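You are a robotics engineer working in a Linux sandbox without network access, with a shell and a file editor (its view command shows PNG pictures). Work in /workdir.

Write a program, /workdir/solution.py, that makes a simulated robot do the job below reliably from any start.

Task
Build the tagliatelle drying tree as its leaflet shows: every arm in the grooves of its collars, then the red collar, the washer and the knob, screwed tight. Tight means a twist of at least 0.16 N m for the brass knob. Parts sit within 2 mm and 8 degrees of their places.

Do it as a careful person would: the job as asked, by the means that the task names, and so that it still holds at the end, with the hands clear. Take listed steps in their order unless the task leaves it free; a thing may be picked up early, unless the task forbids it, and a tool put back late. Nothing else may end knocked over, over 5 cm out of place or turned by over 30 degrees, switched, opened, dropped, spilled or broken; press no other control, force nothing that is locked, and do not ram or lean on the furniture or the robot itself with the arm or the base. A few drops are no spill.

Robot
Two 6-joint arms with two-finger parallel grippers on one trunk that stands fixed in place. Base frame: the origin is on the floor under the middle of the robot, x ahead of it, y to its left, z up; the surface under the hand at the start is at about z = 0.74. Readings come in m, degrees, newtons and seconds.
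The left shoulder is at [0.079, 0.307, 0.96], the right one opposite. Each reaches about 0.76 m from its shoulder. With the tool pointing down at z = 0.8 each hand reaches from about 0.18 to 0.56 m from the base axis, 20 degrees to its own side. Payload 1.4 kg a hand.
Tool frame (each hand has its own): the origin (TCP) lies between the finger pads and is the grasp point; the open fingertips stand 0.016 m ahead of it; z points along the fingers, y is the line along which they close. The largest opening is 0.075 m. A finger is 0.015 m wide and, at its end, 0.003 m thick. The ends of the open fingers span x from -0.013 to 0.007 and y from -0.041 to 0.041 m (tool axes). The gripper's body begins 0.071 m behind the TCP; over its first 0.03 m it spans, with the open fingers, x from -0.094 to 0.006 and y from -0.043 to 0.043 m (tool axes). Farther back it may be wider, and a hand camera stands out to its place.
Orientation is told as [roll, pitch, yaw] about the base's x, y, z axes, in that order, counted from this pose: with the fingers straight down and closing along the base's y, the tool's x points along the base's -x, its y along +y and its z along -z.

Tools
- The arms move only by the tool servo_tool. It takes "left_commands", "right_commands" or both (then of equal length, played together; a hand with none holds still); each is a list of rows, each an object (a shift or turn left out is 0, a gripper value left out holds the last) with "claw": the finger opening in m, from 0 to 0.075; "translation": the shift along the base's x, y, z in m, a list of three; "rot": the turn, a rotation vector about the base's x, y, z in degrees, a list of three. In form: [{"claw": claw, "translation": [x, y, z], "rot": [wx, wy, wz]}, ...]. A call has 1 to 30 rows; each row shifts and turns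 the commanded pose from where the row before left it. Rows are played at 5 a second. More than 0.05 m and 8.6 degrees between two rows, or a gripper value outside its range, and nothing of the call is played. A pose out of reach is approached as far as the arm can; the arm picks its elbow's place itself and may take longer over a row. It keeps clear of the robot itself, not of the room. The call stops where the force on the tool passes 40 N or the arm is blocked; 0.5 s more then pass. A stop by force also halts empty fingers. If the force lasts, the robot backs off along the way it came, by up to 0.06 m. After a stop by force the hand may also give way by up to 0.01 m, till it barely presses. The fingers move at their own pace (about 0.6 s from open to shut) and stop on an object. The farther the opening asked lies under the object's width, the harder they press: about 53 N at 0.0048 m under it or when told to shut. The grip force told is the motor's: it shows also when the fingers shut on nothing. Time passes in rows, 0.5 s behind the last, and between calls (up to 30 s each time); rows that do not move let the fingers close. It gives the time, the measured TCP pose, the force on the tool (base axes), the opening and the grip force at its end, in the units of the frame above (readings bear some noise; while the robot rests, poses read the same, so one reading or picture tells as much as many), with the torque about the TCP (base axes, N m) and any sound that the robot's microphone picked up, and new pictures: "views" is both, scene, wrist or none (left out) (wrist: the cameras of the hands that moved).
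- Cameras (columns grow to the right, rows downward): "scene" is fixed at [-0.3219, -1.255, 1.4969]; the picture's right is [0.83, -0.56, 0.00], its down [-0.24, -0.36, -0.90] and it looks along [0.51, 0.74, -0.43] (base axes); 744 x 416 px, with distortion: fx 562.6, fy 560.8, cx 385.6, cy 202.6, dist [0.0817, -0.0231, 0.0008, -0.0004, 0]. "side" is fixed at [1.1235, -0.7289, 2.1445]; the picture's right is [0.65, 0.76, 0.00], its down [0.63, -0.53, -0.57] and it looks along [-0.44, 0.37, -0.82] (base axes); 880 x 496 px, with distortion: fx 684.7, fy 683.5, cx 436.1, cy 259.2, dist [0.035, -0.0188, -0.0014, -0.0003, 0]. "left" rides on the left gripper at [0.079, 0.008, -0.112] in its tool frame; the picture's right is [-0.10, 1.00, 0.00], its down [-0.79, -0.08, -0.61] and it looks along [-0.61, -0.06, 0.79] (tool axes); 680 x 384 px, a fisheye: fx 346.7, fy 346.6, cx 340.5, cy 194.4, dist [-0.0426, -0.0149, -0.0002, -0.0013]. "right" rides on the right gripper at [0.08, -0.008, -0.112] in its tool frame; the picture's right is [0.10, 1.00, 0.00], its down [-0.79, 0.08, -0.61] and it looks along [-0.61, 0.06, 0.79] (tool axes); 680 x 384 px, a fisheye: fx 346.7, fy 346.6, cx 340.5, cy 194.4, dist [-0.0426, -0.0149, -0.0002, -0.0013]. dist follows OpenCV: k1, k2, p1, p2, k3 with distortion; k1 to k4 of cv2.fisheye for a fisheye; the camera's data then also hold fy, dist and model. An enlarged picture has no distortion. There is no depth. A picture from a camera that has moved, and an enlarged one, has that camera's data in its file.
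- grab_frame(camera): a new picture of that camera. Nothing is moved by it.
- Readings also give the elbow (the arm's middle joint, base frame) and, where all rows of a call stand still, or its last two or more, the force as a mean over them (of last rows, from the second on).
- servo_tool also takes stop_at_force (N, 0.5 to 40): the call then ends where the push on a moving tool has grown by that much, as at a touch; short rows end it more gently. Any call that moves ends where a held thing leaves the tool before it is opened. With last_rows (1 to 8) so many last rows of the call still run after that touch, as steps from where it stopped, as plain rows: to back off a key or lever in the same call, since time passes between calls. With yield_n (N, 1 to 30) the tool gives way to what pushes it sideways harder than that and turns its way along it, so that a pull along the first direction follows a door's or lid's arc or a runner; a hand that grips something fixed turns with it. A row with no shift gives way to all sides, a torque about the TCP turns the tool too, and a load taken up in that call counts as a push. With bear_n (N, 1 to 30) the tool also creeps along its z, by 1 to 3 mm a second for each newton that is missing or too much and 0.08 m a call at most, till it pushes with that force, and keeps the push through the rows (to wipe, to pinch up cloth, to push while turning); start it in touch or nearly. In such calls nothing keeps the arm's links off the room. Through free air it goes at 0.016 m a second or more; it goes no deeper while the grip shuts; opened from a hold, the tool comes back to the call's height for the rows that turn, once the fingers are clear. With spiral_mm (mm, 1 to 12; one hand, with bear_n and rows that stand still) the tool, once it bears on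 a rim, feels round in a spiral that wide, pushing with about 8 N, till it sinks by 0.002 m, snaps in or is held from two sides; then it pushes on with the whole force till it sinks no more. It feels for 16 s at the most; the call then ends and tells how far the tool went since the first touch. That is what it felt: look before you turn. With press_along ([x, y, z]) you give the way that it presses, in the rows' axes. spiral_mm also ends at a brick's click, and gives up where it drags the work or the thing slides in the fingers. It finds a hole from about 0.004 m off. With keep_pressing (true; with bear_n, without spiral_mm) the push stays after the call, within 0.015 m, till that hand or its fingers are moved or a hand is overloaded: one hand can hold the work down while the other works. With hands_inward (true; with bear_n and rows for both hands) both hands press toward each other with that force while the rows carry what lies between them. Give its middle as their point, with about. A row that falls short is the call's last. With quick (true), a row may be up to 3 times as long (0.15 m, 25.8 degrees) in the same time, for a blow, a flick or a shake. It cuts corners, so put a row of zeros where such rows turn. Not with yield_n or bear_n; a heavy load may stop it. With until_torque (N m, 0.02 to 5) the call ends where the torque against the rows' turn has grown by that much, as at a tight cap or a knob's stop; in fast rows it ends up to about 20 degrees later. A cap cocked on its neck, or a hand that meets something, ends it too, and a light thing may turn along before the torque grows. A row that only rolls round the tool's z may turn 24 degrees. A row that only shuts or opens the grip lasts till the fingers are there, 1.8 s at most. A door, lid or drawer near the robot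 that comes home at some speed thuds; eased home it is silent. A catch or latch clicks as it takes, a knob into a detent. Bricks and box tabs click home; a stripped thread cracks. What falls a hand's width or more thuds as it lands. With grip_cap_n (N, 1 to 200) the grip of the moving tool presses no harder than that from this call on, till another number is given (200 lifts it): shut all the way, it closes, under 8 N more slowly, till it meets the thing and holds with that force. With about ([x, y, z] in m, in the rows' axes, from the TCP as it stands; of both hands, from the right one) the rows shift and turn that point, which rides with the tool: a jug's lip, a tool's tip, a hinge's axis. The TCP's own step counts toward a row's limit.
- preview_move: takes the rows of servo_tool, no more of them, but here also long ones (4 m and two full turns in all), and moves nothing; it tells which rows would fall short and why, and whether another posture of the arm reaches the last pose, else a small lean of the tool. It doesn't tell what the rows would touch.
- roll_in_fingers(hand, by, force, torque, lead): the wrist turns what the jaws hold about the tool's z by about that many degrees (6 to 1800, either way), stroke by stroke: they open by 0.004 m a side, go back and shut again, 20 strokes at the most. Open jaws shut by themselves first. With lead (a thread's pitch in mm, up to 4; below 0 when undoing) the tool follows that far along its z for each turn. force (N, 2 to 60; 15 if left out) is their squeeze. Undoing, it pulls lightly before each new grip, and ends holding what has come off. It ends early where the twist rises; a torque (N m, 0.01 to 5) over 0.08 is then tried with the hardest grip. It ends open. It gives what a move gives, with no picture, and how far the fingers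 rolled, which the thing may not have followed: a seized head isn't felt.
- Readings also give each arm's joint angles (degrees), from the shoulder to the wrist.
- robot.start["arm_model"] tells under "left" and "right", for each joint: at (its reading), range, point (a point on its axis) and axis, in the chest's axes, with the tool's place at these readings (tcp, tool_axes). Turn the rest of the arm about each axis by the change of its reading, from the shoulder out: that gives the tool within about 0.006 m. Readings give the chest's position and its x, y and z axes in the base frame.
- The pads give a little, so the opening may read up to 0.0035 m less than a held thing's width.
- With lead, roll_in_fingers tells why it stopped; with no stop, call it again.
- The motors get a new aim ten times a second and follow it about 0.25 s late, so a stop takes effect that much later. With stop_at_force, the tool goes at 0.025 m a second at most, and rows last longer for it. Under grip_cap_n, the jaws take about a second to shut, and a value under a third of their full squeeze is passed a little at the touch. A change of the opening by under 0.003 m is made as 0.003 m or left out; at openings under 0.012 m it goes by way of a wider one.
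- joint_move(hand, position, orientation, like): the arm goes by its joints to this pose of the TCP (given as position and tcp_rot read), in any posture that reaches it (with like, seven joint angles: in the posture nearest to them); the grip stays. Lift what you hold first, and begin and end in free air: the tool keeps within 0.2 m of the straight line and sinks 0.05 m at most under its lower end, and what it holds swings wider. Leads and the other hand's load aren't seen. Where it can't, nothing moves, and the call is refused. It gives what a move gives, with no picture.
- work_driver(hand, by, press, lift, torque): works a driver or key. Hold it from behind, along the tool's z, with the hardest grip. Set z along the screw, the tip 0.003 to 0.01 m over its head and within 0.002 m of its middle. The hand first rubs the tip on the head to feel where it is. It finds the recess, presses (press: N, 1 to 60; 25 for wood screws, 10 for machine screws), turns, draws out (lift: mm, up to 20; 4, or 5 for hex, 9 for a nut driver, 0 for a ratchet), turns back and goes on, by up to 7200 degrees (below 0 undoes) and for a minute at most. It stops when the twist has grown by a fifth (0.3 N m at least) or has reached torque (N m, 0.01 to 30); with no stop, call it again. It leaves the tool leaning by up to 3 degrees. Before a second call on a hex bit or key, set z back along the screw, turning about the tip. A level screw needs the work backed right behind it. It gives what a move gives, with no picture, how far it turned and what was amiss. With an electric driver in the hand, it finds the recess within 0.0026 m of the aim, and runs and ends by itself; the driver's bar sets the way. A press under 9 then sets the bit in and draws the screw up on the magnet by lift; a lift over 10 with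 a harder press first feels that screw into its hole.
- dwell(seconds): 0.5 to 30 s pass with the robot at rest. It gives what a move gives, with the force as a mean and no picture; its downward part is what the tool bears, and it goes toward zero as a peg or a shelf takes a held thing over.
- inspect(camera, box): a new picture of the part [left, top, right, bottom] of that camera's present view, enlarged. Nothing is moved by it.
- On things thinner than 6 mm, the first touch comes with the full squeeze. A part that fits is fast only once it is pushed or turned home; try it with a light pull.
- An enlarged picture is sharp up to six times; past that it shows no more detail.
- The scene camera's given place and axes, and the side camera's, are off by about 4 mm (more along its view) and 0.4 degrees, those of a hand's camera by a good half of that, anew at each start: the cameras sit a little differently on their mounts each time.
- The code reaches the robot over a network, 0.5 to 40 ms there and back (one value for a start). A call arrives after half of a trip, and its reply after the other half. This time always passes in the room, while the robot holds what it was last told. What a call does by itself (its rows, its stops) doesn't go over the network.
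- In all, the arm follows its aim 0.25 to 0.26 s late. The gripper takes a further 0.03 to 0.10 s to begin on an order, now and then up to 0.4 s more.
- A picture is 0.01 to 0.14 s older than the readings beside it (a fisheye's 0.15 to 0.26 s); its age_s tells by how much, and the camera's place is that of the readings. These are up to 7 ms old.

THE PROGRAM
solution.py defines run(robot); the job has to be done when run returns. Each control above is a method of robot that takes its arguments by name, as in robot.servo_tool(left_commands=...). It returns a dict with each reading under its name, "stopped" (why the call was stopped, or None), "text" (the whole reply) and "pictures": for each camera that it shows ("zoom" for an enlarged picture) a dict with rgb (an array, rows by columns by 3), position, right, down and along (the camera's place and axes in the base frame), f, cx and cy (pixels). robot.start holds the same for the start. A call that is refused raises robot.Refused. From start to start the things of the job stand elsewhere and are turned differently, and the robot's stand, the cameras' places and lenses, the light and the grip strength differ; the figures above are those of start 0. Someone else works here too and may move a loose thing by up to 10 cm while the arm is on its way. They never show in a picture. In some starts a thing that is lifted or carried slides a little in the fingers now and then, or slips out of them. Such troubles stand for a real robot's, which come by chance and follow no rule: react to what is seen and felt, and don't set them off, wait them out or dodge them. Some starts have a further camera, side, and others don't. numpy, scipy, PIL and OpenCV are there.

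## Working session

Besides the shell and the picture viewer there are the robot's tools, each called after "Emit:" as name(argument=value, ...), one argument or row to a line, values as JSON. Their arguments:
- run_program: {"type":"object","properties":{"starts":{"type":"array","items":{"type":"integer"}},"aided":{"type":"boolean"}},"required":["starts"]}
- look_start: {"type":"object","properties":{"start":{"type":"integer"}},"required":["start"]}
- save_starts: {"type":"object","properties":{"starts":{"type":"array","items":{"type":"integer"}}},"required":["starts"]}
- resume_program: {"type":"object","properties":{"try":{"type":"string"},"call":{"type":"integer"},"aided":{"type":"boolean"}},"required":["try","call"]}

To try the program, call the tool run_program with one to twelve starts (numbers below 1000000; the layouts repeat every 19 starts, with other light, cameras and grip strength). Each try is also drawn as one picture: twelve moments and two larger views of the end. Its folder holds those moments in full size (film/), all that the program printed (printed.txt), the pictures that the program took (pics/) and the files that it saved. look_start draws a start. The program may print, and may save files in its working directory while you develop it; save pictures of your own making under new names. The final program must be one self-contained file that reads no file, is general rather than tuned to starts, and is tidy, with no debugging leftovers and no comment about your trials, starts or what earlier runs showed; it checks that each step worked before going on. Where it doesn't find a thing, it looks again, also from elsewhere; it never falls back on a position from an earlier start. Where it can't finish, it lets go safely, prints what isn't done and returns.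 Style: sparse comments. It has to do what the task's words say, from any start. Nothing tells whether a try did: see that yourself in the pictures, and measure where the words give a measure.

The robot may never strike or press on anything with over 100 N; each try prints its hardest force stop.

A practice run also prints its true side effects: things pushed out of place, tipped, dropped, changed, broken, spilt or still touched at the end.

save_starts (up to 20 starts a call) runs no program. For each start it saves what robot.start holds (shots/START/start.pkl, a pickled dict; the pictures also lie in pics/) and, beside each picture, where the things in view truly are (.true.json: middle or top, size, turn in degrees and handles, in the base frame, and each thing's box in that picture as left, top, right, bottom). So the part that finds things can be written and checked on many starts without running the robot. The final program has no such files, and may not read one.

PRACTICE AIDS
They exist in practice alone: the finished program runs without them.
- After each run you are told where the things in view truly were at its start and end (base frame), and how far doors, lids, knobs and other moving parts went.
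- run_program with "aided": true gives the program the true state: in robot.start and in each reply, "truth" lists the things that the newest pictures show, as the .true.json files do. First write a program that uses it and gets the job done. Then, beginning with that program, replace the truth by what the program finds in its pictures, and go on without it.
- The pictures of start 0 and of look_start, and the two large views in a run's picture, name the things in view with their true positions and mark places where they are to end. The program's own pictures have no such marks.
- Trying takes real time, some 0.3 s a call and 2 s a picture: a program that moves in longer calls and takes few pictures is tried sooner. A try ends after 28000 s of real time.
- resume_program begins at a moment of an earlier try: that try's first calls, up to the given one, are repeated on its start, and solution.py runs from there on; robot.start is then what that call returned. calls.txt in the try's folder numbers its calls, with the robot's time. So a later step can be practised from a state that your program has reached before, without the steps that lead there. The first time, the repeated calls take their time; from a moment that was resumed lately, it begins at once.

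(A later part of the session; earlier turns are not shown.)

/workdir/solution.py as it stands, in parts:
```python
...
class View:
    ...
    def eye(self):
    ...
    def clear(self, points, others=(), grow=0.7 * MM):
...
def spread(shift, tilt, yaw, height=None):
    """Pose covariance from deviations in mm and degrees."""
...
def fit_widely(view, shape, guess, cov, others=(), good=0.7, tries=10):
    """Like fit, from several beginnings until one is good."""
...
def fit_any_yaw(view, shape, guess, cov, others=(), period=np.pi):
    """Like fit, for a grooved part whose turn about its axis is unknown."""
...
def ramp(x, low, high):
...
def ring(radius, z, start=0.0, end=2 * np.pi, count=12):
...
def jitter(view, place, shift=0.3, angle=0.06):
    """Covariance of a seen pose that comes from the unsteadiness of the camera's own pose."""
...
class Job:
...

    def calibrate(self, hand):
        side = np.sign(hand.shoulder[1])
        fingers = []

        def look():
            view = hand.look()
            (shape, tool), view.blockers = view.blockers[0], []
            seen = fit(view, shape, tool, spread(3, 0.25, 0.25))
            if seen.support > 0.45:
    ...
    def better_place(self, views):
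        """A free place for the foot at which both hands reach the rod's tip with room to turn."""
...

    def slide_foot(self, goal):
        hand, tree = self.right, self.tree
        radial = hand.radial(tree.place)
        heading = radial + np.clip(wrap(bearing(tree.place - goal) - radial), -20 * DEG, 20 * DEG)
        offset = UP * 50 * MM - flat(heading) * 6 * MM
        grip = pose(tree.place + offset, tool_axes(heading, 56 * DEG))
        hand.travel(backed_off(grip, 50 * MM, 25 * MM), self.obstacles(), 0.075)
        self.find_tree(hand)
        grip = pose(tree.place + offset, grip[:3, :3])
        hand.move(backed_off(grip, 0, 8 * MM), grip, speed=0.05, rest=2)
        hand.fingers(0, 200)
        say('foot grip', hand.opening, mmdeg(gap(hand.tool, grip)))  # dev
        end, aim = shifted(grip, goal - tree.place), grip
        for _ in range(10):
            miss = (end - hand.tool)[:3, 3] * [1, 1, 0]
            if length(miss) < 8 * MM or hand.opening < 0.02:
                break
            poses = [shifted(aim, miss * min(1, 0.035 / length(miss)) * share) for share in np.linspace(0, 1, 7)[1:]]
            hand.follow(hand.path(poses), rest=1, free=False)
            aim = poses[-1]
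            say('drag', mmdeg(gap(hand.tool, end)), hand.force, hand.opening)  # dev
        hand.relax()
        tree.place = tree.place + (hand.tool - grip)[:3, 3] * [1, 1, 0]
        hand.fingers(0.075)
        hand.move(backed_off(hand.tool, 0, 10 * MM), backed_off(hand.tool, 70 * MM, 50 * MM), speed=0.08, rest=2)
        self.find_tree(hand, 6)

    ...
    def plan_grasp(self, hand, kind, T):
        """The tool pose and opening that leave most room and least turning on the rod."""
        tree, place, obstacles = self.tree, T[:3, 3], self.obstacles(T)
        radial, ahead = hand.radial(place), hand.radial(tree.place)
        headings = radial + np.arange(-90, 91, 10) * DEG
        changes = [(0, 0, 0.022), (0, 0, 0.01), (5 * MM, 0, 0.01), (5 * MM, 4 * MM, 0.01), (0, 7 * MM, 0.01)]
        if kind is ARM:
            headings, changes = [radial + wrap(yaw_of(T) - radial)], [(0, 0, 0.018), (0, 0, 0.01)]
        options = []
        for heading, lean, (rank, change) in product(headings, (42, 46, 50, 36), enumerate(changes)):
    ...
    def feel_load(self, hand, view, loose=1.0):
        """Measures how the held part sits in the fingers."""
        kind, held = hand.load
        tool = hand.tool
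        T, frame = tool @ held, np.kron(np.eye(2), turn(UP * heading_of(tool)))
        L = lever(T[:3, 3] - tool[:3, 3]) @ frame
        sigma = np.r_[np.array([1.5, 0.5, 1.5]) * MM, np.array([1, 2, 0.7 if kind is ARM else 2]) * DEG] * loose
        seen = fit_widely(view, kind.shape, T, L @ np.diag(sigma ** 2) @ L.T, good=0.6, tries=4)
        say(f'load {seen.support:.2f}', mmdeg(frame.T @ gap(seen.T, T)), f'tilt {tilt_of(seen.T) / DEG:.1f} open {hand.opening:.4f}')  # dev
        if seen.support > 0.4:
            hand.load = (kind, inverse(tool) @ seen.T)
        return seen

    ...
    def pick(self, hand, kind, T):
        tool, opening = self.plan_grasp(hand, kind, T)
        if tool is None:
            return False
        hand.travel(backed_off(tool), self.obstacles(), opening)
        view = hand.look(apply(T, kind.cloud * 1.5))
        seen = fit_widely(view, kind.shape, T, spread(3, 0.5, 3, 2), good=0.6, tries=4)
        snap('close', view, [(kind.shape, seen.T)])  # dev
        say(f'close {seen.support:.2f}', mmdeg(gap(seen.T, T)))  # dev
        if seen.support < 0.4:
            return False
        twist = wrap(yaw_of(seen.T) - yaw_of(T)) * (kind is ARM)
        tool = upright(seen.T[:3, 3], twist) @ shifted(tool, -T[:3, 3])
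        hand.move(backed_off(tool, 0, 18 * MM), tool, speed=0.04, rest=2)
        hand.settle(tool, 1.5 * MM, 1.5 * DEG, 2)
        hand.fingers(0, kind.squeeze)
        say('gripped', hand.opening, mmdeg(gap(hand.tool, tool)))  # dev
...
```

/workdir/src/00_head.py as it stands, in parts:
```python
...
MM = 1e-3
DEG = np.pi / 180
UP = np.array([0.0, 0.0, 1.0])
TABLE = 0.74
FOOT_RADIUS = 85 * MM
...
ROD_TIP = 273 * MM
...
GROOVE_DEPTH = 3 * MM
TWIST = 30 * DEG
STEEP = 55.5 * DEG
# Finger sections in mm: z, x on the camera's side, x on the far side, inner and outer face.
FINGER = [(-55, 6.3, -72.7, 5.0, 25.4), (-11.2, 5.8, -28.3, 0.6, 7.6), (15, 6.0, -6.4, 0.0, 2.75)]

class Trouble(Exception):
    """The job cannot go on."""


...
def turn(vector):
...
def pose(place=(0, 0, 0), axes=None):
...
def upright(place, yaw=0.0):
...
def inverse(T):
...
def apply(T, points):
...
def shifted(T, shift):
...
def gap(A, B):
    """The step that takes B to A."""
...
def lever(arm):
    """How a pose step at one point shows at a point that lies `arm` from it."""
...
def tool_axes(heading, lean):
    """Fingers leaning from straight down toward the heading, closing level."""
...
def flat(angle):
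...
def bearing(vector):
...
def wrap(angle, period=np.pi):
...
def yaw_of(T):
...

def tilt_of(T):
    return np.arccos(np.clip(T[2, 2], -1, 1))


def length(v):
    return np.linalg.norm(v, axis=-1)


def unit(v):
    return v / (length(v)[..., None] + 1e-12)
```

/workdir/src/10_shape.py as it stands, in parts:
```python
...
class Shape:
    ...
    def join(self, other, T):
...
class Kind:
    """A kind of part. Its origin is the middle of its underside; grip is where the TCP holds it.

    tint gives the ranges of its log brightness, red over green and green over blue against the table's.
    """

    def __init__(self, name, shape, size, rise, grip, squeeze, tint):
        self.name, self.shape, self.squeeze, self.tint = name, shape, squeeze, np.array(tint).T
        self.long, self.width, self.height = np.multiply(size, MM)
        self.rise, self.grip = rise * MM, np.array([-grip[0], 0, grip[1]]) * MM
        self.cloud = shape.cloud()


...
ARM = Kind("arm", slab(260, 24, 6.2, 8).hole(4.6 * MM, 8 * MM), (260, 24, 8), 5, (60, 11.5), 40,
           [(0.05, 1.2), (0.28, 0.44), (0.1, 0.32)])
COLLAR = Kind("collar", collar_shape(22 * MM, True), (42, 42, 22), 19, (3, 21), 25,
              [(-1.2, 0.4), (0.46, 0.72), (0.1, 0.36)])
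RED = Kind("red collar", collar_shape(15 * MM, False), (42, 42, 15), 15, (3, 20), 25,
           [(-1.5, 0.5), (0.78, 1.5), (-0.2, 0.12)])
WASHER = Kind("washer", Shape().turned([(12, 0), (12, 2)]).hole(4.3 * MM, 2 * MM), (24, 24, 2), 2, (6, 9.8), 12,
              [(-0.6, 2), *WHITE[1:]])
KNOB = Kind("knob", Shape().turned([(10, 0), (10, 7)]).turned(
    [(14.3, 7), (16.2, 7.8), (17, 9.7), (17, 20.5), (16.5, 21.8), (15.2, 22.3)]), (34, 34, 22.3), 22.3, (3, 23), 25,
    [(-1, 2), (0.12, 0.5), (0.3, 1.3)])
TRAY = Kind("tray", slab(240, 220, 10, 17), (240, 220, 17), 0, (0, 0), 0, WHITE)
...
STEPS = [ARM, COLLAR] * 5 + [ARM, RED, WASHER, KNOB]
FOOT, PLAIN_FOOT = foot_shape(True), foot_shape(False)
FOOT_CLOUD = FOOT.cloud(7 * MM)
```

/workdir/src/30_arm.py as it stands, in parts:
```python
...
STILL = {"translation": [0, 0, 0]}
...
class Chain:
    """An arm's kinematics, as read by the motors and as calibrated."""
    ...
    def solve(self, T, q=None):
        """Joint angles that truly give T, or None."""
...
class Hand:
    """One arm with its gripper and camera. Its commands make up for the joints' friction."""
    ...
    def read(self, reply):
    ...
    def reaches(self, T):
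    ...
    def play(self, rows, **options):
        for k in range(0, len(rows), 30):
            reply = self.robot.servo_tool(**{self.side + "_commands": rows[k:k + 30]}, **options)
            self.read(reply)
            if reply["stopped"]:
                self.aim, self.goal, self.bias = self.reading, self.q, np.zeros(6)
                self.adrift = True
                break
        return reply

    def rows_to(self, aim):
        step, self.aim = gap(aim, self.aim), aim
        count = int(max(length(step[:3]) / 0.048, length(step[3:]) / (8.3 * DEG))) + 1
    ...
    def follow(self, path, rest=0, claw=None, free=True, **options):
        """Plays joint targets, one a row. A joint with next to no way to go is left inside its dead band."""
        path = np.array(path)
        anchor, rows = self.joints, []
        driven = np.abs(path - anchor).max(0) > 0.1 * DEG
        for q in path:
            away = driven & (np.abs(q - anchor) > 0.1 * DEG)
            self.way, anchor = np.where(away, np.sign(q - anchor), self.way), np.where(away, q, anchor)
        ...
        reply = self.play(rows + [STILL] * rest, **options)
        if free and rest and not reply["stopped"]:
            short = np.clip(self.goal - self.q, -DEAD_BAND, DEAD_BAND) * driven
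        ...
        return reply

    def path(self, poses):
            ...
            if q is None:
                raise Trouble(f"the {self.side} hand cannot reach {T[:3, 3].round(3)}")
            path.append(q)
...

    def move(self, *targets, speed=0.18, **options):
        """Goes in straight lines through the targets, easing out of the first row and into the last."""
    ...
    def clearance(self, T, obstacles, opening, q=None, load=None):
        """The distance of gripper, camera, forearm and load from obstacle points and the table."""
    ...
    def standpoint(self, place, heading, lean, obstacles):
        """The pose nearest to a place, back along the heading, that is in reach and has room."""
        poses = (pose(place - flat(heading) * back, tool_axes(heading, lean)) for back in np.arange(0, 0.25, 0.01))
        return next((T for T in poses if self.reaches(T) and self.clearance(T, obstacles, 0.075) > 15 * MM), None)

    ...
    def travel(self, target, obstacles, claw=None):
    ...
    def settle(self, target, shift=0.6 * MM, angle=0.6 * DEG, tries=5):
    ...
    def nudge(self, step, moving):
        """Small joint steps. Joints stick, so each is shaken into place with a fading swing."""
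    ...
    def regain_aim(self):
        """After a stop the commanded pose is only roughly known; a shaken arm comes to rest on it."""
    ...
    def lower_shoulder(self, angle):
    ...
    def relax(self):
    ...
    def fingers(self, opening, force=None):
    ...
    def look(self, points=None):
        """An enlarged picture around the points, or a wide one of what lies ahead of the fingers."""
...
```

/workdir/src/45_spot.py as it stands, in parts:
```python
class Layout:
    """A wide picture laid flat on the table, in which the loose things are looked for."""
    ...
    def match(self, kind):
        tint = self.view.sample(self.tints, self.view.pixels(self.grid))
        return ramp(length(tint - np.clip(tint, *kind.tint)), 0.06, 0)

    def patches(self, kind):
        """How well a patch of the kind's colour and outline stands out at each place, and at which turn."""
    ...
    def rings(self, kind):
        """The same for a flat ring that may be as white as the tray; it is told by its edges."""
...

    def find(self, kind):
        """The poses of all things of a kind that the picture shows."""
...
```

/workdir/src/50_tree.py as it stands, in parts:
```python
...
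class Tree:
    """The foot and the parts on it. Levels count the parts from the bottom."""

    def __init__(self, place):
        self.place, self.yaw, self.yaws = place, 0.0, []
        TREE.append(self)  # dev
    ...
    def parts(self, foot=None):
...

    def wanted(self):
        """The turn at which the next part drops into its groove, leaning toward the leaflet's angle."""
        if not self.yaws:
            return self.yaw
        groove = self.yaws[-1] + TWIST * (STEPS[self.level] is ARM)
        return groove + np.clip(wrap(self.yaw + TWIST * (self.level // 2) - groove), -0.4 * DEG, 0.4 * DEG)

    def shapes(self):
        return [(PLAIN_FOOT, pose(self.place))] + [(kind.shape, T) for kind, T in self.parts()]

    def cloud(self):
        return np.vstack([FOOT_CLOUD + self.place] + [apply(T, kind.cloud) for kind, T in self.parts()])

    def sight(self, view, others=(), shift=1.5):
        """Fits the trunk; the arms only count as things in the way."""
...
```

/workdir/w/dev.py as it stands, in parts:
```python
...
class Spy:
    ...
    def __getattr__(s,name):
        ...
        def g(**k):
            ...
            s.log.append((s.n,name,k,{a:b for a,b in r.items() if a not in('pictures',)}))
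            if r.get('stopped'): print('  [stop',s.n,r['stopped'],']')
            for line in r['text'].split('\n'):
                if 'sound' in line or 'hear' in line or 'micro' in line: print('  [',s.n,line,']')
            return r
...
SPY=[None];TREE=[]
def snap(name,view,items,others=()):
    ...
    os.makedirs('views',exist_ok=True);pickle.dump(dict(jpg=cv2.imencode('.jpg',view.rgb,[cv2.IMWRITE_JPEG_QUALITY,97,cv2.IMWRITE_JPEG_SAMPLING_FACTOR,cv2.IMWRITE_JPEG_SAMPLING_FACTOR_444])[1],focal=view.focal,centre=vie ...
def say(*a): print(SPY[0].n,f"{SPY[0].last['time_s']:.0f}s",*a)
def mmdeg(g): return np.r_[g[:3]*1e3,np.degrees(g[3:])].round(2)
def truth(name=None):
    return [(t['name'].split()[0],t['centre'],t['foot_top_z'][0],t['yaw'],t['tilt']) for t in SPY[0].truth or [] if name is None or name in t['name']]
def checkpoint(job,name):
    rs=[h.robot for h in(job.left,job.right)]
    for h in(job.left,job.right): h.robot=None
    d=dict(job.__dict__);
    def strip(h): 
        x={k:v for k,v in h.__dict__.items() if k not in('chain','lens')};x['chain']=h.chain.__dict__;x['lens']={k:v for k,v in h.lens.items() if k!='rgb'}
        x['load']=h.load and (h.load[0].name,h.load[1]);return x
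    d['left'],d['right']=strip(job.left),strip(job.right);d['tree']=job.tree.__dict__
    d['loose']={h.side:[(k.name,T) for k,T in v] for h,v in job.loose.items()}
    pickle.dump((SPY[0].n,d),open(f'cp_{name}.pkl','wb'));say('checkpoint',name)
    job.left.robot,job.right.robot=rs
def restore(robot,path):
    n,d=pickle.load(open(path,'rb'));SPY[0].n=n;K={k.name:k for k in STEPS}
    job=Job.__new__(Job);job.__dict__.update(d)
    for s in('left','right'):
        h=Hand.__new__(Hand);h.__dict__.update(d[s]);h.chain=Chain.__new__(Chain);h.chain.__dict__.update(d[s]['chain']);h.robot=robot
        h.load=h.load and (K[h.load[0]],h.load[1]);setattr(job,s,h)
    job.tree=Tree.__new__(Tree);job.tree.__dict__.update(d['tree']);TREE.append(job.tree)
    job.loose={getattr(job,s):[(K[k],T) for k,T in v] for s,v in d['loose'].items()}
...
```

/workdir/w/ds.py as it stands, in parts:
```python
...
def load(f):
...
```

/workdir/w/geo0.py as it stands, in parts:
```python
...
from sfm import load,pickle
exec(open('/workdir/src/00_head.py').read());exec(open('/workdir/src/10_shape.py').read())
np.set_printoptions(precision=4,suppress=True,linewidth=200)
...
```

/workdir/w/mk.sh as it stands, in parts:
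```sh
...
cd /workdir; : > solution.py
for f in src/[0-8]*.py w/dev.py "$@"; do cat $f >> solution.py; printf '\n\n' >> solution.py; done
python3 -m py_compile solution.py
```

```bash
cd /workdir; cp -r src src_old1; python3 - <<'E'
p='src/00_head.py';s=open(p).read()
s=s.replace("STEEP = 55.5 * DEG\n","")
s=s.replace('''class Trouble(Exception):
    """The job cannot go on."""
''','''class Setback(Exception):
    """A step did not work."""
''')
s=s.replace('''def tilt_of(T):
    return np.arccos(np.clip(T[2, 2], -1, 1))
''','''def tilt_of(T):
    return np.arccos(np.clip(T[2, 2], -1, 1))


def heading_of(tool):
    return bearing(tool[:3, 1]) - np.pi / 2


def backed_off(tool, back=15 * MM, up=35 * MM):
    return shifted(tool, UP * up - flat(heading_of(tool)) * back)
''')
open(p,'w').write(s)

p='src/10_shape.py';s=open(p).read()
s=s.replace('''    tint gives the ranges of its log brightness, red over green and green over blue against the table's.
''','''    Each tint gives ranges of log brightness, red over green and green over blue against the table's.
''').replace('''squeeze, tint):
        self.name, self.shape, self.squeeze, self.tint = name, shape, squeeze, np.array(tint).T
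''','''squeeze, *tints):
        self.name, self.shape, self.squeeze, self.tints = name, shape, squeeze, tints
''').replace("[(-1, 2), (0.12, 0.5), (0.3, 1.3)])","[(-1, 2), (0.12, 0.5), (0.3, 1.3)], [(0.5, 2), (0.1, 0.3), (0.02, 0.3)])")
open(p,'w').write(s)

p='src/30_arm.py';s=open(p).read()
s=s.replace('''                self.adrift = True
                break
        return reply
''','''                self.adrift = True
                if "until_torque" in options:
                    break
                raise Setback(f"the {self.side} hand was stopped: {reply['stopped']}")
        return reply
''').replace('raise Trouble(','raise Setback(')
s=s.replace('''        if free and rest and not reply["stopped"]:''','''        if free and rest:''')
s=s.replace('''        """The pose nearest to a place, back along the heading, that is in reach and has room."""
        poses = (pose(place - flat(heading) * back, tool_axes(heading, lean)) for back in np.arange(0, 0.25, 0.01))
''','''        """The pose nearest to a place, back along the heading, that is in reach and has room."""
        poses = (pose(place - flat(heading) * back, tool_axes(heading, lean)) for back in np.arange(0, 0.2, 0.01))
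''')
open(p,'w').write(s)

p='src/45_spot.py';s=open(p).read()
s=s.replace('''        return ramp(length(tint - np.clip(tint, *kind.tint)), 0.06, 0)
''','''        return ramp(np.min([length(tint - np.clip(tint, *np.transpose(box))) for box in kind.tints], 0), 0.06, 0)
''')
s=s[:s.index('    def find(self, kind):')]+'''    def find(self, kind, floor):
        """The things of a kind that the picture shows. floor gives the height of what lies under a place."""
        view, found = self.view, []
        score, yaws = self.rings(kind) if kind is WASHER else self.patches(kind)
        tops = np.argwhere((score >= cv2.dilate(score, np.ones((13, 13)))) & (score > 0.5))
        for cell in sorted(map(tuple, tops), key=lambda cell: -score[cell])[:2 * STEPS.count(kind) + 1]:
            place = self.grid[cell]
            if any(thing.covers(place, 8 * MM) for thing in found):
                continue
            ray = (place - view.eye) / (view.eye - place)[2]
            levels = floor(place) * (kind is not TRAY) + np.array({ARM: [0, 17], WASHER: [0, 9]}.get(kind, [0])) * MM
            guess = upright(place - UP * kind.height / 2, yaws[cell])
            guess = shifted(guess, ray * (guess[2, 3] - TABLE - levels.mean()))
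            cov = spread(4, 5 if kind is KNOB else 0.7, 2.5, 1)
            cov[:3, :3] += np.outer(ray, ray) * (3 * MM + np.ptp(levels) / 2) ** 2
            seen = fit_widely(view, kind.shape, guess, cov, self.others, good=0.6, tries=3)
            if kind in (COLLAR, RED) and seen.support > 0.45:
                seen = fit_any_yaw(view, kind.shape, seen.T, spread(1.5, 0.7, 3), self.others)
            if seen.support > 0.55:
                drop = min(seen.T[2, 3] - TABLE - levels, key=lambda drop: abs(drop + 2 * MM))
                T = shifted(seen.T, ray * drop * (abs(drop) < 10 * MM))
                found.append(Thing(kind, T, seen.support * min(score[cell], 0.9)))
        return found
'''
s='''class Thing:
    def __init__(self, kind, T, merit):
        self.kind, self.T, self.merit = kind, T, merit

    @property
    def place(self):
        return self.T[:3, 3]

    def covers(self, place, margin=0.0):
        local = apply(inverse(self.T), [*place[:2], self.place[2] + self.kind.height / 2])
        return all(np.abs(local[:2]) < np.array([self.kind.long, self.kind.width]) / 2 + margin)


'''+s
open(p,'w').write(s)

p='src/50_tree.py';s=open(p).read()
s=s.replace('''    def wanted(self):
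        """The turn at which the next part drops into its groove, leaning toward the leaflet's angle."""
        if not self.yaws:
            return self.yaw
        groove = self.yaws[-1] + TWIST * (STEPS[self.level] is ARM)
        return groove + np.clip(wrap(self.yaw + TWIST * (self.level // 2) - groove), -0.4 * DEG, 0.4 * DEG)
''','''    def wanted(self):
        """The turn at which the next part drops into its groove, leaning toward the leaflet's angle."""
        if not self.yaws:
            return self.yaw
        groove = self.yaws[-1] + TWIST * (STEPS[self.level] is ARM)
        return groove + np.clip(wrap(self.yaw + TWIST * (self.level // 2) - groove), -1.2 * DEG, 1.2 * DEG)
''')
s=s.replace('''    def shapes(self):
        return [(PLAIN_FOOT, pose(self.place))] + [(kind.shape, T) for kind, T in self.parts()]

    def cloud(self):
        return np.vstack([FOOT_CLOUD + self.place] + [apply(T, kind.cloud) for kind, T in self.parts()])
''','''    def shapes(self, foot=None):
        foot = pose(self.place) if foot is None else foot
        return [(PLAIN_FOOT, foot)] + [(kind.shape, T) for kind, T in self.parts(foot)]

    def cloud(self):
        clouds = [FOOT_CLOUD + self.place] + [apply(T, kind.cloud) for kind, T in self.parts()]
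        if self.newest is not None:
            clouds.append(apply(self.newest, STEPS[self.level].cloud))
        return np.vstack(clouds)

    def accept(self):
        self.yaws.append(yaw_of(self.newest))
        self.newest = None
''')
s=s.replace('''    """The foot and the parts on it. Levels count the parts from the bottom."""''','''    """The foot and the parts seated on it; newest is the pose of one on the rod that is not yet checked."""''')
s=s.replace('''self.place, self.yaw, self.yaws = place, 0.0, []''','''self.place, self.yaw, self.yaws, self.newest = place, 0.0, [], None''')
open(p,'w').write(s)

s=open('src/60_job.py').read()
cal=s[s.index('    def calibrate(self, hand):'):s.index('    def slide_foot(self, goal):')].replace('raise Trouble(','raise Setback(')
open('/tmp/cal.txt','w').write(cal)
E
cat > src/60_job.py <<'E'
# ---------------------------------------------------------------- the job

# Where a hand looks the table over from: place (y to its own side), heading and lean.
LOOKOUTS = [((0.36, 0.35, 1.0), 0, 27), ((0.36, 0.36, 1.0), 0, 3), ((0.42, 0.46, 0.97), 10, 25),
            ((0.36, 0.22, 1.03), -25, 30), ((0.34, 0.2, 1.02), -25, 3), ((0.5, 0.3, 1.05), -30, 40)]


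def around(place, radius, low, high):
    return place + np.vstack([ring(radius, low), ring(radius, high)])


def grip_pose(kind, place, heading, lean, back=0.0, up=0.0):
    return pose(apply(upright(place, heading), kind.grip + [-back, 0, up]), tool_axes(heading, lean))


def tipping(T):
    """The tilt of a part as a motion about its origin; a slight one is taken for none."""
    axes = turn(np.cross(UP, T[:3, 2]) * (tilt_of(T) > 5 * DEG))
    return pose(T[:3, 3], axes) @ pose(-T[:3, 3])


class Job:
    def __init__(self, robot):
        self.hands = self.left, self.right = Hand(robot, "left"), Hand(robot, "right")
        self.tree = None
        self.things = []
        self.failed = []

    def other(self, hand):
        return self.left if hand is self.right else self.right

    def obstacles(self, without=None):
        return np.vstack([self.tree.cloud()] + [apply(t.T, t.kind.cloud) for t in self.things if t is not without])

    def floor(self, place):
        """The height over the table of what lies under a place."""
        if length((place - self.tree.place)[:2]) < FOOT_RADIUS:
            return 26 * MM
        return 5 * MM * any(thing.kind is TRAY and thing.covers(place, -4 * MM) for thing in self.things)

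    def go_to_lookout(self, hand, lookout):
        place, heading, lean = lookout
        side = np.sign(hand.shoulder[1])
        target = hand.standpoint(np.multiply(place, [1, side, 1]), side * heading * DEG, lean * DEG, self.obstacles())
        if target is not None and length(gap(target, hand.tool)) > 0.04:
            hand.travel(target, self.obstacles(), None if hand.load else 0.075)

    def park(self, hand):
        self.go_to_lookout(hand, LOOKOUTS[0])
        hand.regain_aim()

    def survey(self, hand):
        """Renews what is known of the loose things in the hand's view. Returns those seen."""
        view, others = hand.look(), self.tree.shapes()
        layout, seen = Layout(view, others), []
        for kind in [TRAY, *dict.fromkeys(STEPS[self.tree.level:])]:
            found = [thing for thing in layout.find(kind, self.floor)
                     if min(length((thing.place - h.shoulder)[:2]) for h in self.hands) < 0.71]
            gone = lambda old: (view.clear(apply(old.T, kind.cloud[::7]), others).mean() > 0.8
                                or any(thing.covers(old.place) for thing in found))
            self.things = [old for old in self.things if old.kind is not kind or not gone(old)] + found
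            seen += found
        snap('survey', view, [(t.kind.shape, t.T) for t in seen])  # dev
        say('survey', ' '.join(f'{t.kind.name[0]}{t.merit:.2f}' for t in seen))  # dev
        return seen

    # ------------------------------------------------------------ getting ready

E
cat /tmp/cal.txt >> src/60_job.py; cat >> src/60_job.py <<'E'
    def slide_foot(self, goal):
        hand, tree = self.right, self.tree
        radial = hand.radial(tree.place)
        heading = radial + np.clip(wrap(bearing(tree.place - goal) - radial), -20 * DEG, 20 * DEG)
        offset = UP * 50 * MM - flat(heading) * 6 * MM
        grip = pose(tree.place + offset, tool_axes(heading, 56 * DEG))
        hand.travel(backed_off(grip, 50 * MM, 25 * MM), self.obstacles(), 0.075)
        self.find_tree(hand)
        grip = pose(tree.place + offset, grip[:3, :3])
        hand.move(backed_off(grip, 0, 8 * MM), grip, speed=0.05, rest=2)
        hand.fingers(0, 200)
        end, aim, way = shifted(grip, goal - tree.place), grip, unit(goal - tree.place)
        for _ in range(10):
            miss = (end - hand.tool)[:3, 3] * [1, 1, 0]
            if miss @ way < 8 * MM or hand.opening < 0.02:
                break
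            poses = [shifted(aim, miss * min(1, 0.035 / length(miss)) * share) for share in np.linspace(0, 1, 7)[1:]]
            hand.follow(hand.path(poses), rest=1, free=False)
            aim = poses[-1]
            say('drag', mmdeg(gap(hand.tool, end)), hand.force, hand.opening)  # dev
        hand.relax()
        tree.place = tree.place + (hand.tool - grip)[:3, 3] * [1, 1, 0]
        hand.fingers(0.075)
        hand.move(backed_off(hand.tool, 0, 10 * MM), backed_off(hand.tool, 70 * MM, 50 * MM), speed=0.08, rest=2)
        self.find_tree(hand, 6)

    def find_tree(self, hand, shift=2):
        view = hand.look()
        seen = self.tree.sight(view, shift=shift)
        snap('tree', view, [(PLAIN_FOOT, seen.T)])  # dev
        say(f'tree {seen.support:.2f}', (seen.T[:3, 3] - self.tree.place) * 1e3, truth('foot'))  # dev
        if seen.support < 0.5:
            raise Setback("the tree is not where it was")
        self.tree.place = np.r_[seen.T[:2, 3], TABLE]

    def find_groove(self, hand):
        tree, yaws = self.tree, []
        for swing in (-25, 25, 0, -45, 45):
            heading = hand.radial(tree.place) + swing * DEG
            target = hand.standpoint(tree.seat + UP * 70 * MM - flat(heading) * 45 * MM, heading, 40 * DEG, tree.cloud())
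            if target is None:
                continue
            hand.travel(target, self.obstacles())
            view = hand.look(around(tree.seat, 32 * MM, -25 * MM, 12 * MM))
            seen = fit_any_yaw(view, FOOT, tree.sight(view).T, jitter(view, tree.place, 0.5, 0.05) + spread(0.1, 0.02, 3))
            snap('groove', view, [(FOOT, seen.T)])  # dev
            say(f'groove {seen.support:.2f}', wrap(yaw_of(seen.T)) / DEG, truth('foot'))  # dev
            yaw = yaw_of(seen.T)
            close = [wrap(other - yaw) for other in yaws if abs(wrap(other - yaw)) < 2 * DEG]
            if close:
                tree.yaw = yaw + np.mean(close + [0])
                return
            yaws.append(yaw)
        raise Setback("the groove of the foot could not be made out")

    def get_ready(self):
        left, right = self.left, self.right
        left.move(pose([0.3, 0.4, 0.99], tool_axes(0, 10 * DEG)))
        place, views = self.calibrate(right)
        self.tree = Tree(place)
        self.park(right)
        self.survey(right)
        goal = self.better_place(views)
        say('foot to', goal, 'from', place)  # dev
        if length(goal - place) > 10 * MM:
            self.slide_foot(goal)
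            self.park(right)
        place, _ = self.calibrate(left)
        left.chain.error[:3] += self.tree.place - place
        self.find_groove(left)

E
cat > src/62_pick.py <<'E'
    # ------------------------------------------------------------ picking

    def best_thing(self, kind, things):
        def cost(thing):
            failures = sum(length(place - thing.place) < 20 * MM for place, _ in self.failed)
            return length(thing.place - self.tree.place) + 0.25 * failures + 4 * max(0.58 - thing.merit, 0)

        return min((thing for thing in things if thing.kind is kind), key=cost, default=None)

    def search(self, kind):
        """A loose part of the kind, from memory or from one lookout after another."""
        first = self.left if kind is ARM else self.right
        for hand, lookout in product((first, self.other(first)), LOOKOUTS):
            thing = self.best_thing(kind, self.things)
            if thing and thing.merit > 0.5:
                return thing
            self.park(self.other(hand))
            self.go_to_lookout(hand, lookout)
            self.survey(hand)
        return self.best_thing(kind, self.things)

    def fetch(self, kind):
        """Finds a part of the kind and picks it up. Returns the hand that holds it."""
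        for _ in range(6):
            old = self.search(kind)
            if old is None:
                break
            hand = self.left if old.place[1] > (-0.12 if kind is ARM else 0.1) else self.right
            self.park(self.other(hand))
            views = (hand.standpoint(old.place + UP * height, hand.radial(old.place), lean * DEG, self.obstacles())
                     for height, lean in ((0.16 if kind is ARM else 0.12, 20), (0.17, 10), (0.17, 35)))
            target = next((T for T in views if T is not None), None)
            if target is not None:
                hand.travel(target, self.obstacles(), 0.075)
            self.things.remove(old)
            thing = self.best_thing(kind, [t for t in self.survey(hand) if length(t.place - old.place) < 0.04])
            if thing:
                self.pick(hand, thing)
                return hand
        raise Setback(f"no {kind.name} was found")

    def plan_grasp(self, hand, thing):
        """The tool pose and opening that leave most room and least turning on the rod."""
        tree, kind, place, obstacles = self.tree, thing.kind, thing.place, self.obstacles(thing)
        radial, ahead, tip = hand.radial(place), hand.radial(tree.place), tipping(thing.T)
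        headings = radial + np.arange(-90, 91, 10) * DEG
        changes = [(0, 0, 0.022), (0, 0, 0.012), (5 * MM, 0, 0.012), (5 * MM, 4 * MM, 0.01), (0, 7 * MM, 0.01)]
        if kind is ARM:
            along = radial + wrap(yaw_of(thing.T) - radial)
            headings, changes = [along, along - np.pi * np.sign(along - radial)], [(0, 0, 0.018), (0, 0, 0.01)]
        if kind is WASHER:
            changes = changes[:2]
        options = []
        for heading, lean, (rank, change) in product(headings, (42, 46, 50, 36, 30), enumerate(changes)):
            cost = abs(lean - 42) / 10 + rank / 2 + abs(heading - radial) / 2
            cost += sum(abs(wrap(heading - tried)) < 15 * DEG for at, tried in self.failed if length(at - place) < 20 * MM)
            if kind in (COLLAR, RED):
                across = wrap(heading - yaw_of(thing.T))
                cost += 4 * max(abs(wrap(tree.wanted() + across - ahead)) - 25 * DEG, 0)
                cost += 3 * (tree.level < 4 and abs(across) < 22 * DEG)
            options.append((cost, heading, lean * DEG, *change))
        best = (np.inf, None, None)
        for cost, heading, lean, back, up, spare in sorted(options):
            if cost >= best[0]:
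                break
            lowest = place[2] + kind.grip[2] - (15 * np.cos(lean) + 6 * np.sin(lean)) * MM
            up = max(up, TABLE + self.floor(place) - 1.5 * MM - lowest)
            tool = tip @ grip_pose(kind, place, heading, lean, back, up)
            on_top = grip_pose(kind, tree.tip + UP * 20 * MM, ahead, lean, back, up)
            if not all(map(hand.reaches, (tool, backed_off(tool), on_top))):
                continue
            q, opening = hand.chain.solve(tool), kind.width + spare
            room = min(hand.clearance(backed_off(tool, 0, rise), obstacles, opening, q) for rise in (0, 0.015, 0.03))
            cost += 600 * max(4 * MM - room, 0) + 1200 * max(1 * MM - room, 0)
            if cost < best[0]:
                best = (cost, tool, opening)
                note = (cost, (heading - radial) / DEG, lean / DEG, back * 1e3, up * 1e3, opening * 1e3, room * 1e3)  # dev
        if best[1] is None:
            self.failed.append((place, radial))
            raise Setback(f"the {kind.name} at {place.round(3)} is out of reach")
        say('grasp', np.array(note))  # dev
        return best[1:]

    def look_closely(self, hand, thing):
        kind = thing.kind
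        view = hand.look(apply(thing.T, kind.cloud * 1.5))
        cov = spread(3, 6 if kind is KNOB else 1, 3, 3)
        seen = fit_widely(view, kind.shape, thing.T, cov, good=0.6, tries=4)
        if kind in (COLLAR, RED):
            turned = fit_any_yaw(view, kind.shape, seen.T, spread(1, 1, 3))
            seen = turned if turned.support > seen.support + 0.01 else seen
        snap('close', view, [(kind.shape, seen.T)])  # dev
        say(f'close {seen.support:.2f}', mmdeg(gap(seen.T, thing.T)))  # dev
        if seen.support < 0.45:
            self.things.remove(thing)
            raise Setback(f"the {kind.name} is not where it was")
        return seen.T

    def pick(self, hand, thing):
        kind = thing.kind
        for _ in range(3):
            tool, opening = self.plan_grasp(hand, thing)
            hand.travel(backed_off(tool), self.obstacles(), opening)
            old, T = thing.T, self.look_closely(hand, thing)
            thing.T = pose(old[:3, 3], T[:3, :3])
            twist = wrap(yaw_of(T) - yaw_of(old)) * (kind not in (WASHER, KNOB))
            if abs(twist) < 10 * DEG and length(gap(tipping(thing.T), tipping(old))[3:]) < 5 * DEG:
                break
        tool = upright(T[:3, 3], twist * (kind is ARM)) @ shifted(tool, -old[:3, 3])
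        self.failed.append((thing.place, heading_of(tool)))
        hand.move(backed_off(tool, 0, 18 * MM), tool, speed=0.04, rest=2)
        hand.settle(tool, 1.5 * MM, 1.5 * DEG, 2)
        hand.fingers(0, kind.squeeze)
        say('gripped', hand.opening, mmdeg(gap(hand.tool, tool)))  # dev
        if abs(hand.opening - kind.width) > 4 * MM:
            hand.fingers(opening)
            raise Setback(f"the {kind.name} was not gripped")
        held = inverse(hand.tool) @ T
        held[1, 3] = 0
        hand.load, self.home = (kind, held), T
        self.things.remove(thing)
        hand.move(backed_off(tool, 0, 25 * MM), speed=0.06, rest=2)
        self.feel_load(hand, self.look_at_load(hand), 1.5)

    def look_at_load(self, hand, *points):
        kind, held = hand.load
        return hand.look(np.vstack([apply(hand.tool @ held, kind.cloud * 1.25), *points]))

    def feel_load(self, hand, view, loose=1.0):
        """Measures how the held part sits in the fingers; it may have slid."""
        kind, held = hand.load
        tool = hand.tool
        T, frame = tool @ held, np.kron(np.eye(2), turn(UP * heading_of(tool)))
        L = lever(T[:3, 3] - tool[:3, 3]) @ frame
        sigma = np.r_[np.array([1.5, 0.5, 1.5]) * MM, np.array([1, 2, 0.7 if kind is ARM else 2]) * DEG] * loose
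        cov = L @ np.diag(sigma ** 2) @ L.T
        seen = fit_widely(view, kind.shape, T, cov, good=0.6, tries=4)
        if seen.support < 0.55:
            seen = max(seen, fit_widely(view, kind.shape, T, 12 * cov, good=0.6), key=lambda f: f.support)
        say(f'load {seen.support:.2f}', mmdeg(frame.T @ gap(seen.T, T)), f'tilt {tilt_of(seen.T) / DEG:.1f} open {hand.opening:.4f}')  # dev
        if seen.support < 0.35 or abs(hand.opening - kind.width) > 4 * MM:
            snap('lost', view, [(kind.shape, seen.T)])  # dev
            raise Setback(f"the {kind.name} is not in the fingers as it should be")
        hand.load = (kind, inverse(tool) @ seen.T)
        return seen.T

    def put_back(self, hand):
        """Sets the held part down where it was taken from."""
        tool = shifted(self.home, UP * MM) @ inverse(hand.load[1])
        hand.travel(backed_off(tool, 0, 30 * MM), self.obstacles())
        hand.move(tool, speed=0.04, rest=2)
        self.things.append(Thing(hand.load[0], self.home, 0.6))
        self.let_go(hand, 0, 35 * MM)

    def let_go(self, hand, back=20 * MM, up=20 * MM):
        kind, hand.load = hand.load[0], None
        hand.relax()
        hand.fingers(kind.width + 0.02)
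        self.withdraw(hand, back, up)

    def withdraw(self, hand, back, up):
        poses = (backed_off(hand.tool, back + more, up * share) for share in (1, 0.5, 0) for more in (0, 0.015))
        target = next(filter(hand.reaches, poses), None)
        if target is not None:
            hand.move(target, speed=0.08, rest=2)

E
cat > src/64_stack.py <<'E'
    # ------------------------------------------------------------ stacking

    def holding(self, hand, place, yaw):
        return upright(place, yaw) @ inverse(hand.load[1])

    def nearest_yaw(self, hand, place, wanted, swing=np.pi):
        """The turn of the held part nearest to the wanted one that the hand can give it at a place."""
        middle = yaw_of(hand.tool @ hand.load[1]) - heading_of(hand.tool) + hand.radial(place)
        for away in np.linspace(np.clip(wrap(wanted - middle), -swing, swing), 0, 19):
            if hand.reaches(self.holding(hand, place, middle + away)):
                return middle + away
        raise Setback(f"the {hand.side} hand cannot reach the rod")

    def sight_tip(self, hand):
        """Where the rod's tip and the held part's hole are, from one picture."""
        view = self.look_at_load(hand, around(self.tree.tip, 30 * MM, -0.17, 0))
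        part = (hand.load[0].shape, self.feel_load(hand, view))
        trunk = self.tree.sight(view, [part])
        snap('tip', view, [part, (PLAIN_FOOT, trunk.T)])  # dev
        say(f'rod {trunk.support:.2f}', (apply(trunk.T, UP * ROD_TIP) - self.tree.tip) * 1e3, 'hole', (part[1][:3, 3] - apply(trunk.T, UP * ROD_TIP)) * 1e3)  # dev
        if trunk.support < 0.35:
            raise Setback("the tree is not where it was")
        return apply(trunk.T, UP * ROD_TIP), part[1][:3, 3]

    def line_up(self, hand, yaw, aside):
        """Brings the held part's hole over the rod's tip. Returns the shoulder's turn down to the tip."""
        tip, kind = self.tree.tip, hand.load[0]
        q = hand.path([self.holding(hand, tip + aside - UP * 2 * MM, yaw)])[0]
        hand.follow(np.linspace(hand.joints, q - [0, 2.0 * DEG, 0, 0, 0, 0], 7)[1:], rest=3)
        for _ in range(5):
            tip, _ = self.sight_tip(hand)
            step = hand.offset(hand.load[1][:3, 3], tip + aside)
            off = np.abs(step) * [0, 0, 0, 1, 1, 0] > (0.25 if kind in (COLLAR, RED) else 0.16) * DEG
            if not off.any():
                break
            hand.nudge(step, off)
        return step[1]

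    def thread(self, hand):
        """Lowers the held part onto the rod by the shoulder alone, which keeps its line."""
        tree = self.tree
        self.park(self.other(hand))
        yaw = self.nearest_yaw(hand, tree.tip + UP * 20 * MM, tree.wanted(), 20 * DEG)
        hand.travel(self.holding(hand, tree.tip + UP * 20 * MM, yaw), self.obstacles())
        for aside in (0, 0, 1.3, -1.3, 2.6, -2.6):
            angle = self.line_up(hand, yaw, flat(heading_of(hand.tool)) * aside * MM) + 0.9 * DEG
            for more in (angle, 0.7 * DEG):
                hand.lower_shoulder(more)
                tip, hole = self.sight_tip(hand)
                if hole[2] < tip[2] - 3 * MM and length((hole - tip)[:2]) < 3.5 * MM:
                    tree.newest = hand.tool @ hand.load[1]
                    return
            hand.lower_shoulder(-2.4 * DEG)
        raise Setback(f"the {hand.load[0].name} did not go onto the rod")

    def glide(self, hand, *stations, speed=0.05):
        """Takes the held part along and round the rod, through pairs of height and yaw."""
        T = hand.tool @ hand.load[1]
        now, poses = np.array([T[2, 3], stations[0][1] - wrap(stations[0][1] - yaw_of(T), 2 * np.pi)]), []
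        for station in np.array(stations):
            count = int(length((station - now) * [1, 0.1]) / (0.2 * speed)) + 1
            poses += [self.holding(hand, [*self.tree.place[:2], z], yaw) for z, yaw in np.linspace(now, station, count + 1)[1:]]
            now = station
        hand.follow(hand.path(poses), rest=2, free=False)
        self.tree.newest = upright(self.tree.seat, yaw_of(hand.tool @ hand.load[1]))
        say('glide', mmdeg(gap(hand.tool @ hand.load[1], poses[-1] @ hand.load[1])), hand.force)  # dev

    def least_lean(self):
        """The lean at which the rod misses the gripper's body while a collar is held at its seat."""
        above = ROD_TIP - self.tree.height(self.tree.level) - COLLAR.grip[2]
        return min(np.arccos(min(63 * MM / above, 1)), 57 * DEG) if above > 0 else 0

    def lean_back(self, hand, angle):
        """Pivots the fingers on a collar that the rod holds upright."""
        kind, start, T = hand.load[0], hand.tool, hand.tool @ hand.load[1]
        middle = pose(apply(T, [0, 0, 14 * MM]))
        pivoted = lambda angle: middle @ pose(axes=turn(-start[:3, 1] * angle)) @ inverse(middle) @ start
        path = hand.path(map(pivoted, [*np.linspace(0, angle + 3 * DEG, 8)[1:], angle + 3 * DEG, angle]))
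        hand.fingers(0, 5)
        hand.follow(path, rest=2, free=False)
        hand.fingers(0, kind.squeeze)
        hand.load = (kind, inverse(hand.tool) @ T)
        self.feel_load(hand, self.look_at_load(hand), 1.5)

    def lower(self, hand):
        """Turns the held part toward its groove, rocks it into the groove if it gets there, and lets go."""
        tree, kind = self.tree, hand.load[0]
        seat, wanted = tree.seat, tree.wanted()
        for _ in range(2):
            short = self.least_lean() - np.arccos(-hand.load[1][2, 2])
            if kind is COLLAR and short > DEG:
                self.glide(hand, (tree.tip[2] - 70 * MM, yaw_of(hand.tool @ hand.load[1])))
                self.lean_back(hand, short + 2.5 * DEG)
        now = yaw_of(hand.tool @ hand.load[1])
        if kind is WASHER:
            self.glide(hand, (seat[2] + 5 * MM, now), speed=0.025)
            return self.let_go(hand)
        pause = seat + UP * 9 * MM
        yaw = self.nearest_yaw(hand, pause, wanted)
        self.glide(hand, (pause[2], yaw - wrap(yaw - now, 2 * np.pi)), (pause[2], yaw))
        view = self.look_at_load(hand, around(seat, 40 * MM, -60 * MM, 0))
        trunk = tree.sight(view, [(kind.shape, self.feel_load(hand, view))])
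        bottom = seat[2] + np.clip(apply(trunk.T, seat - tree.place)[2] - seat[2], -3 * MM, 3 * MM)
        say('bottom', (bottom - seat[2]) * 1e3, f'{trunk.support:.2f} short {wrap(yaw - wanted) / DEG:.1f}')  # dev
        if abs(wrap(yaw - wanted)) < 2 * DEG:
            turns = [yaw + angle * DEG for angle in (0, 3, -3, 1.5, 0)]
            turns = [a for a in turns if hand.reaches(self.holding(hand, seat, a))] or [yaw]
            self.glide(hand, *[(bottom - 3.5 * MM, a) for a in turns], speed=0.02)
        else:
            self.glide(hand, (bottom + GROOVE_DEPTH - 1.5 * MM, yaw), speed=0.02)
        self.let_go(hand)

    def take_on_rod(self):
        """Grips the newest part again with the hand that can turn it farthest toward its groove."""
        tree, options = self.tree, []
        kind, place, twist = STEPS[tree.level], tree.newest[:3, 3], wrap(tree.wanted() - yaw_of(tree.newest))
        leans = [max(lean * DEG, self.least_lean() * (kind is COLLAR)) for lean in (45, 55, 62)]
        for hand, lean in product(self.hands, leans):
            radial = hand.radial(place)
            heading = radial + (wrap(yaw_of(tree.newest) - radial) if kind is ARM else np.clip(-twist / 2, -0.6, 0.6))
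            tools = [grip_pose(kind, place + UP * 9 * MM, heading + angle, lean) for angle in np.linspace(0, twist, 10)]
            roomy = lambda T: hand.clearance(shifted(T, -UP * 9 * MM), self.obstacles_below(), kind.width + 0.02) > 3 * MM
            good = np.cumprod([hand.reaches(T) and roomy(T) for T in tools]).sum()
            if good and hand.reaches(backed_off(tools[0], 25 * MM, 10 * MM)):
                left_over = abs(twist) * (10 - good) / 9
                options.append((left_over + 0.01 * (abs(wrap(heading + twist - radial)) + 2 * lean), heading, lean, hand))
        if not options:
            raise Setback(f"the {kind.name} cannot be reached on the rod")
        _, heading, lean, hand = min(options, key=lambda option: option[0])
        say('regrip', hand.side, heading / DEG, lean / DEG, twist / DEG, _ / DEG)  # dev
        self.park(self.other(hand))
        self.grip_on_rod(hand, kind, heading, lean)
        return hand

    def obstacles_below(self):
        cloud = self.tree.cloud()
        return cloud[cloud[:, 2] < self.tree.seat[2] - 2 * MM]

    def grip_on_rod(self, hand, kind, heading, lean):
        tree, T = self.tree, self.tree.newest
        tool = grip_pose(kind, T[:3, 3], heading, lean)
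        hand.travel(backed_off(tool, 25 * MM, 19 * MM), self.obstacles(), kind.width + 0.02)
        view = hand.look(around(T[:3, 3], 60 * MM, -60 * MM, 35 * MM))
        shift = apply(tree.sight(view, [(kind.shape, T)]).T, T[:3, 3] - tree.place) - T[:3, 3]
        hand.move(backed_off(shifted(tool, shift), 0, 8 * MM), shifted(tool, shift), speed=0.04, rest=2)
        hand.fingers(0, kind.squeeze)
        say('regripped', shift * 1e3, hand.opening, mmdeg(gap(hand.tool, shifted(tool, shift))))  # dev
        hand.load = (kind, inverse(hand.tool) @ shifted(T, shift))
        if abs(hand.opening - kind.width) > 4 * MM:
            raise Setback(f"the {kind.name} was not gripped on the rod")

    def watch_top(self, hand):
        """A picture of the tree's top from the side of its highest arm."""
        tree = self.tree
        poses = [T for kind, T in [*tree.parts(), (STEPS[tree.level], tree.newest)] if kind is ARM and T is not None]
        radial = hand.radial(tree.place)
        hidden = lambda heading: max(40 * DEG - abs(wrap(heading - yaw_of(poses[-1]))), 0) if poses else 0
        headings = radial + np.arange(-45, 46, 15) * DEG
        for heading in sorted(headings, key=lambda heading: hidden(heading) + 0.2 * abs(heading - heading_of(hand.tool))):
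            target = hand.standpoint(tree.seat + (UP * 50 - flat(heading) * 45) * MM, heading, 45 * DEG, tree.cloud())
            if target is not None:
                hand.travel(target, self.obstacles(), 0.075)
                break
        return hand.look(around(tree.seat, 0.09 if STEPS[tree.level] is ARM else 0.06, -0.07, 0.04))

    def check_top(self, hand):
        """Looks for the next part on the rod and notes its pose. Returns whether it sits in its place."""
        tree, kind = self.tree, STEPS[self.tree.level]
        view = self.watch_top(hand)
        guess = upright(tree.seat, tree.wanted()) if tree.newest is None else tree.newest
        trunk = tree.sight(view, [(kind.shape, guess)])
        if trunk.support < 0.4:
            raise Setback("the tree is not where it was")
        guess = trunk.T @ upright(UP * (tree.height(tree.level) + 1.5 * MM), yaw_of(guess))
        others, cov = tree.shapes(trunk.T), spread(0.5, 0.7, 2.5, 2)
        seen = fit_widely(view, kind.shape, guess, cov, others, good=0.6, tries=4)
        if kind is not WASHER:
            turned = fit_any_yaw(view, kind.shape, guess, cov, others, (0.7 if kind is ARM else 2.5) * DEG)
            seen = turned if turned.support > seen.support + 0.02 else seen
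        above = (inverse(trunk.T) @ seen.T)[2, 3] - tree.height(tree.level)
        off = wrap(yaw_of(seen.T) - tree.wanted()) * (kind is not WASHER)
        snap('top', view, [(kind.shape, seen.T), (PLAIN_FOOT, trunk.T)])  # dev
        say(f'top {seen.support:.2f} trunk {trunk.support:.2f} above {above * 1e3:.2f} yaw {wrap(yaw_of(seen.T)) / DEG:.1f} off {off / DEG:.1f}', mmdeg(gap(seen.T, guess)), [t[2:] for t in truth() if t[2] > .8][:0])  # dev
        tree.newest = upright(tree.seat + UP * max(above, 0), yaw_of(seen.T)) if seen.support > 0.5 else None
        return tree.newest is not None and above < 1.5 * MM and abs(off) < 4.5 * DEG

    def add_part(self):
        tree, kind = self.tree, STEPS[self.tree.level]
        if tree.newest is None:
            hand = next((hand for hand in self.hands if hand.load), None) or self.fetch(kind)
            checkpoint(self, f'picked{tree.level}')  # dev
            self.thread(hand)
        else:
            hand = self.take_on_rod()
        self.lower(hand)
        if self.check_top(hand):
            tree.accept()
            self.failed = []

E
cat > src/68_end.py <<'E'
    # ------------------------------------------------------------ when a step fails

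    def recover(self):
        """Frees the hands and finds out anew what is on the rod."""
        tree = self.tree
        for hand in self.hands:
            hand.play([STILL])
            lost = hand.load and abs(hand.opening - hand.load[0].width) > 4 * MM
            if hand.load and (lost or tree.newest is not None):
                self.let_go(hand)
                self.unsure = True
            elif hand.tool[2, 3] < TABLE + 0.06:
                self.withdraw(hand, 0, 40 * MM)
        for hand in self.hands:
            self.park(hand)
        if self.unsure:
            if self.check_top(next(hand for hand in self.hands[::-1] if not hand.load)):
                tree.accept()
            self.unsure = False

    def build(self):
        tries = 0
        while self.tree.level < 13:
            level = self.tree.level
            try:
                self.add_part()
            except Setback as setback:
                say('SETBACK', setback)  # dev
                self.recover()
            tries = 0 if self.tree.level > level else tries + 1
            checkpoint(self, f'done{self.tree.level}')  # dev
            if tries > 8:
                raise Setback(f"the {STEPS[level].name} could not be put in its place")
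E
sed -i 's/        self.failed = \[\]\n\n    def other/X/' src/60_job.py
python3 - <<'E'
p='src/60_job.py';s=open(p).read()
s=s.replace("        self.failed = []\n\n    def other","        self.failed = []\n        self.home = None\n        self.unsure = False\n\n    def other")
open(p,'w').write(s)
p='w/dev.py';s=open(p).read()
s=s.replace('''def say(*a): print(SPY[0].n,f"{SPY[0].last['time_s']:.0f}s",*a)''','''def say(*a):
    with open('log.txt','a') as f: print(SPY[0].n,f"{SPY[0].last['time_s']:.0f}s",*a,file=f)''')
s=s.replace("print('  [stop',s.n,r['stopped'],']')","say('  [stop',r['stopped'],']')").replace("print('  [',s.n,line,']')","say('  [',line,']')")
a=s.index('def checkpoint')
s=s[:a]+'''def checkpoint(job,name):
    def strip(h):
        x={k:v for k,v in h.__dict__.items() if k not in('chain','lens','robot')};x['chain']=h.chain.__dict__;x['lens']={k:v for k,v in h.lens.items() if k!='rgb'}
        x['load']=h.load and (h.load[0].name,h.load[1]);return x
    d=dict(job.__dict__);d['left'],d['right']=strip(job.left),strip(job.right);d['tree']=job.tree.__dict__;del d['hands']
    d['things']=[(t.kind.name,t.T,t.merit) for t in job.things]
    pickle.dump((SPY[0].n,d),open(f'cp_{SPY[0].n}.pkl','wb'));say('checkpoint',name)
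def restore(robot,path):
    n,d=pickle.load(open(path,'rb'));SPY[0].n=n;K={k.name:k for k in STEPS+[TRAY]}
    job=Job.__new__(Job);job.__dict__.update(d)
    for s in('left','right'):
        h=Hand.__new__(Hand);h.__dict__.update(d[s]);h.chain=Chain.__new__(Chain);h.chain.__dict__.update(d[s]['chain']);h.robot=robot
        h.load=h.load and (K[h.load[0]],h.load[1]);setattr(job,s,h)
    job.hands=job.left,job.right
    job.tree=Tree.__new__(Tree);job.tree.__dict__.update(d['tree']);TREE.append(job.tree)
    job.things=[Thing(K[k],T,m) for k,T,m in d['things']]
    return job
'''
open(p,'w').write(s)
E
cat > w/x3.py <<'E'
def run(robot):
    robot=SPY[0]=Spy(robot)
    try:
        job=Job(robot);job.get_ready();checkpoint(job,'ready')
        job.build()
        hand=job.fetch(KNOB);checkpoint(job,'knob')
    except Exception: say(traceback.format_exc());print(traceback.format_exc()[-600:])
    finally: pickle.dump(robot.log,open('log.pkl','wb'))
E
w/mk.sh w/x3.py; ls shots | head -30; python3 -m pyflakes solution.py 2>&1 | head
```

```text
0
1
10
11
12
13
14
15
16
17
18
2
3
4
5
6
7
8
9
python3.13: No module named pyflakes
```

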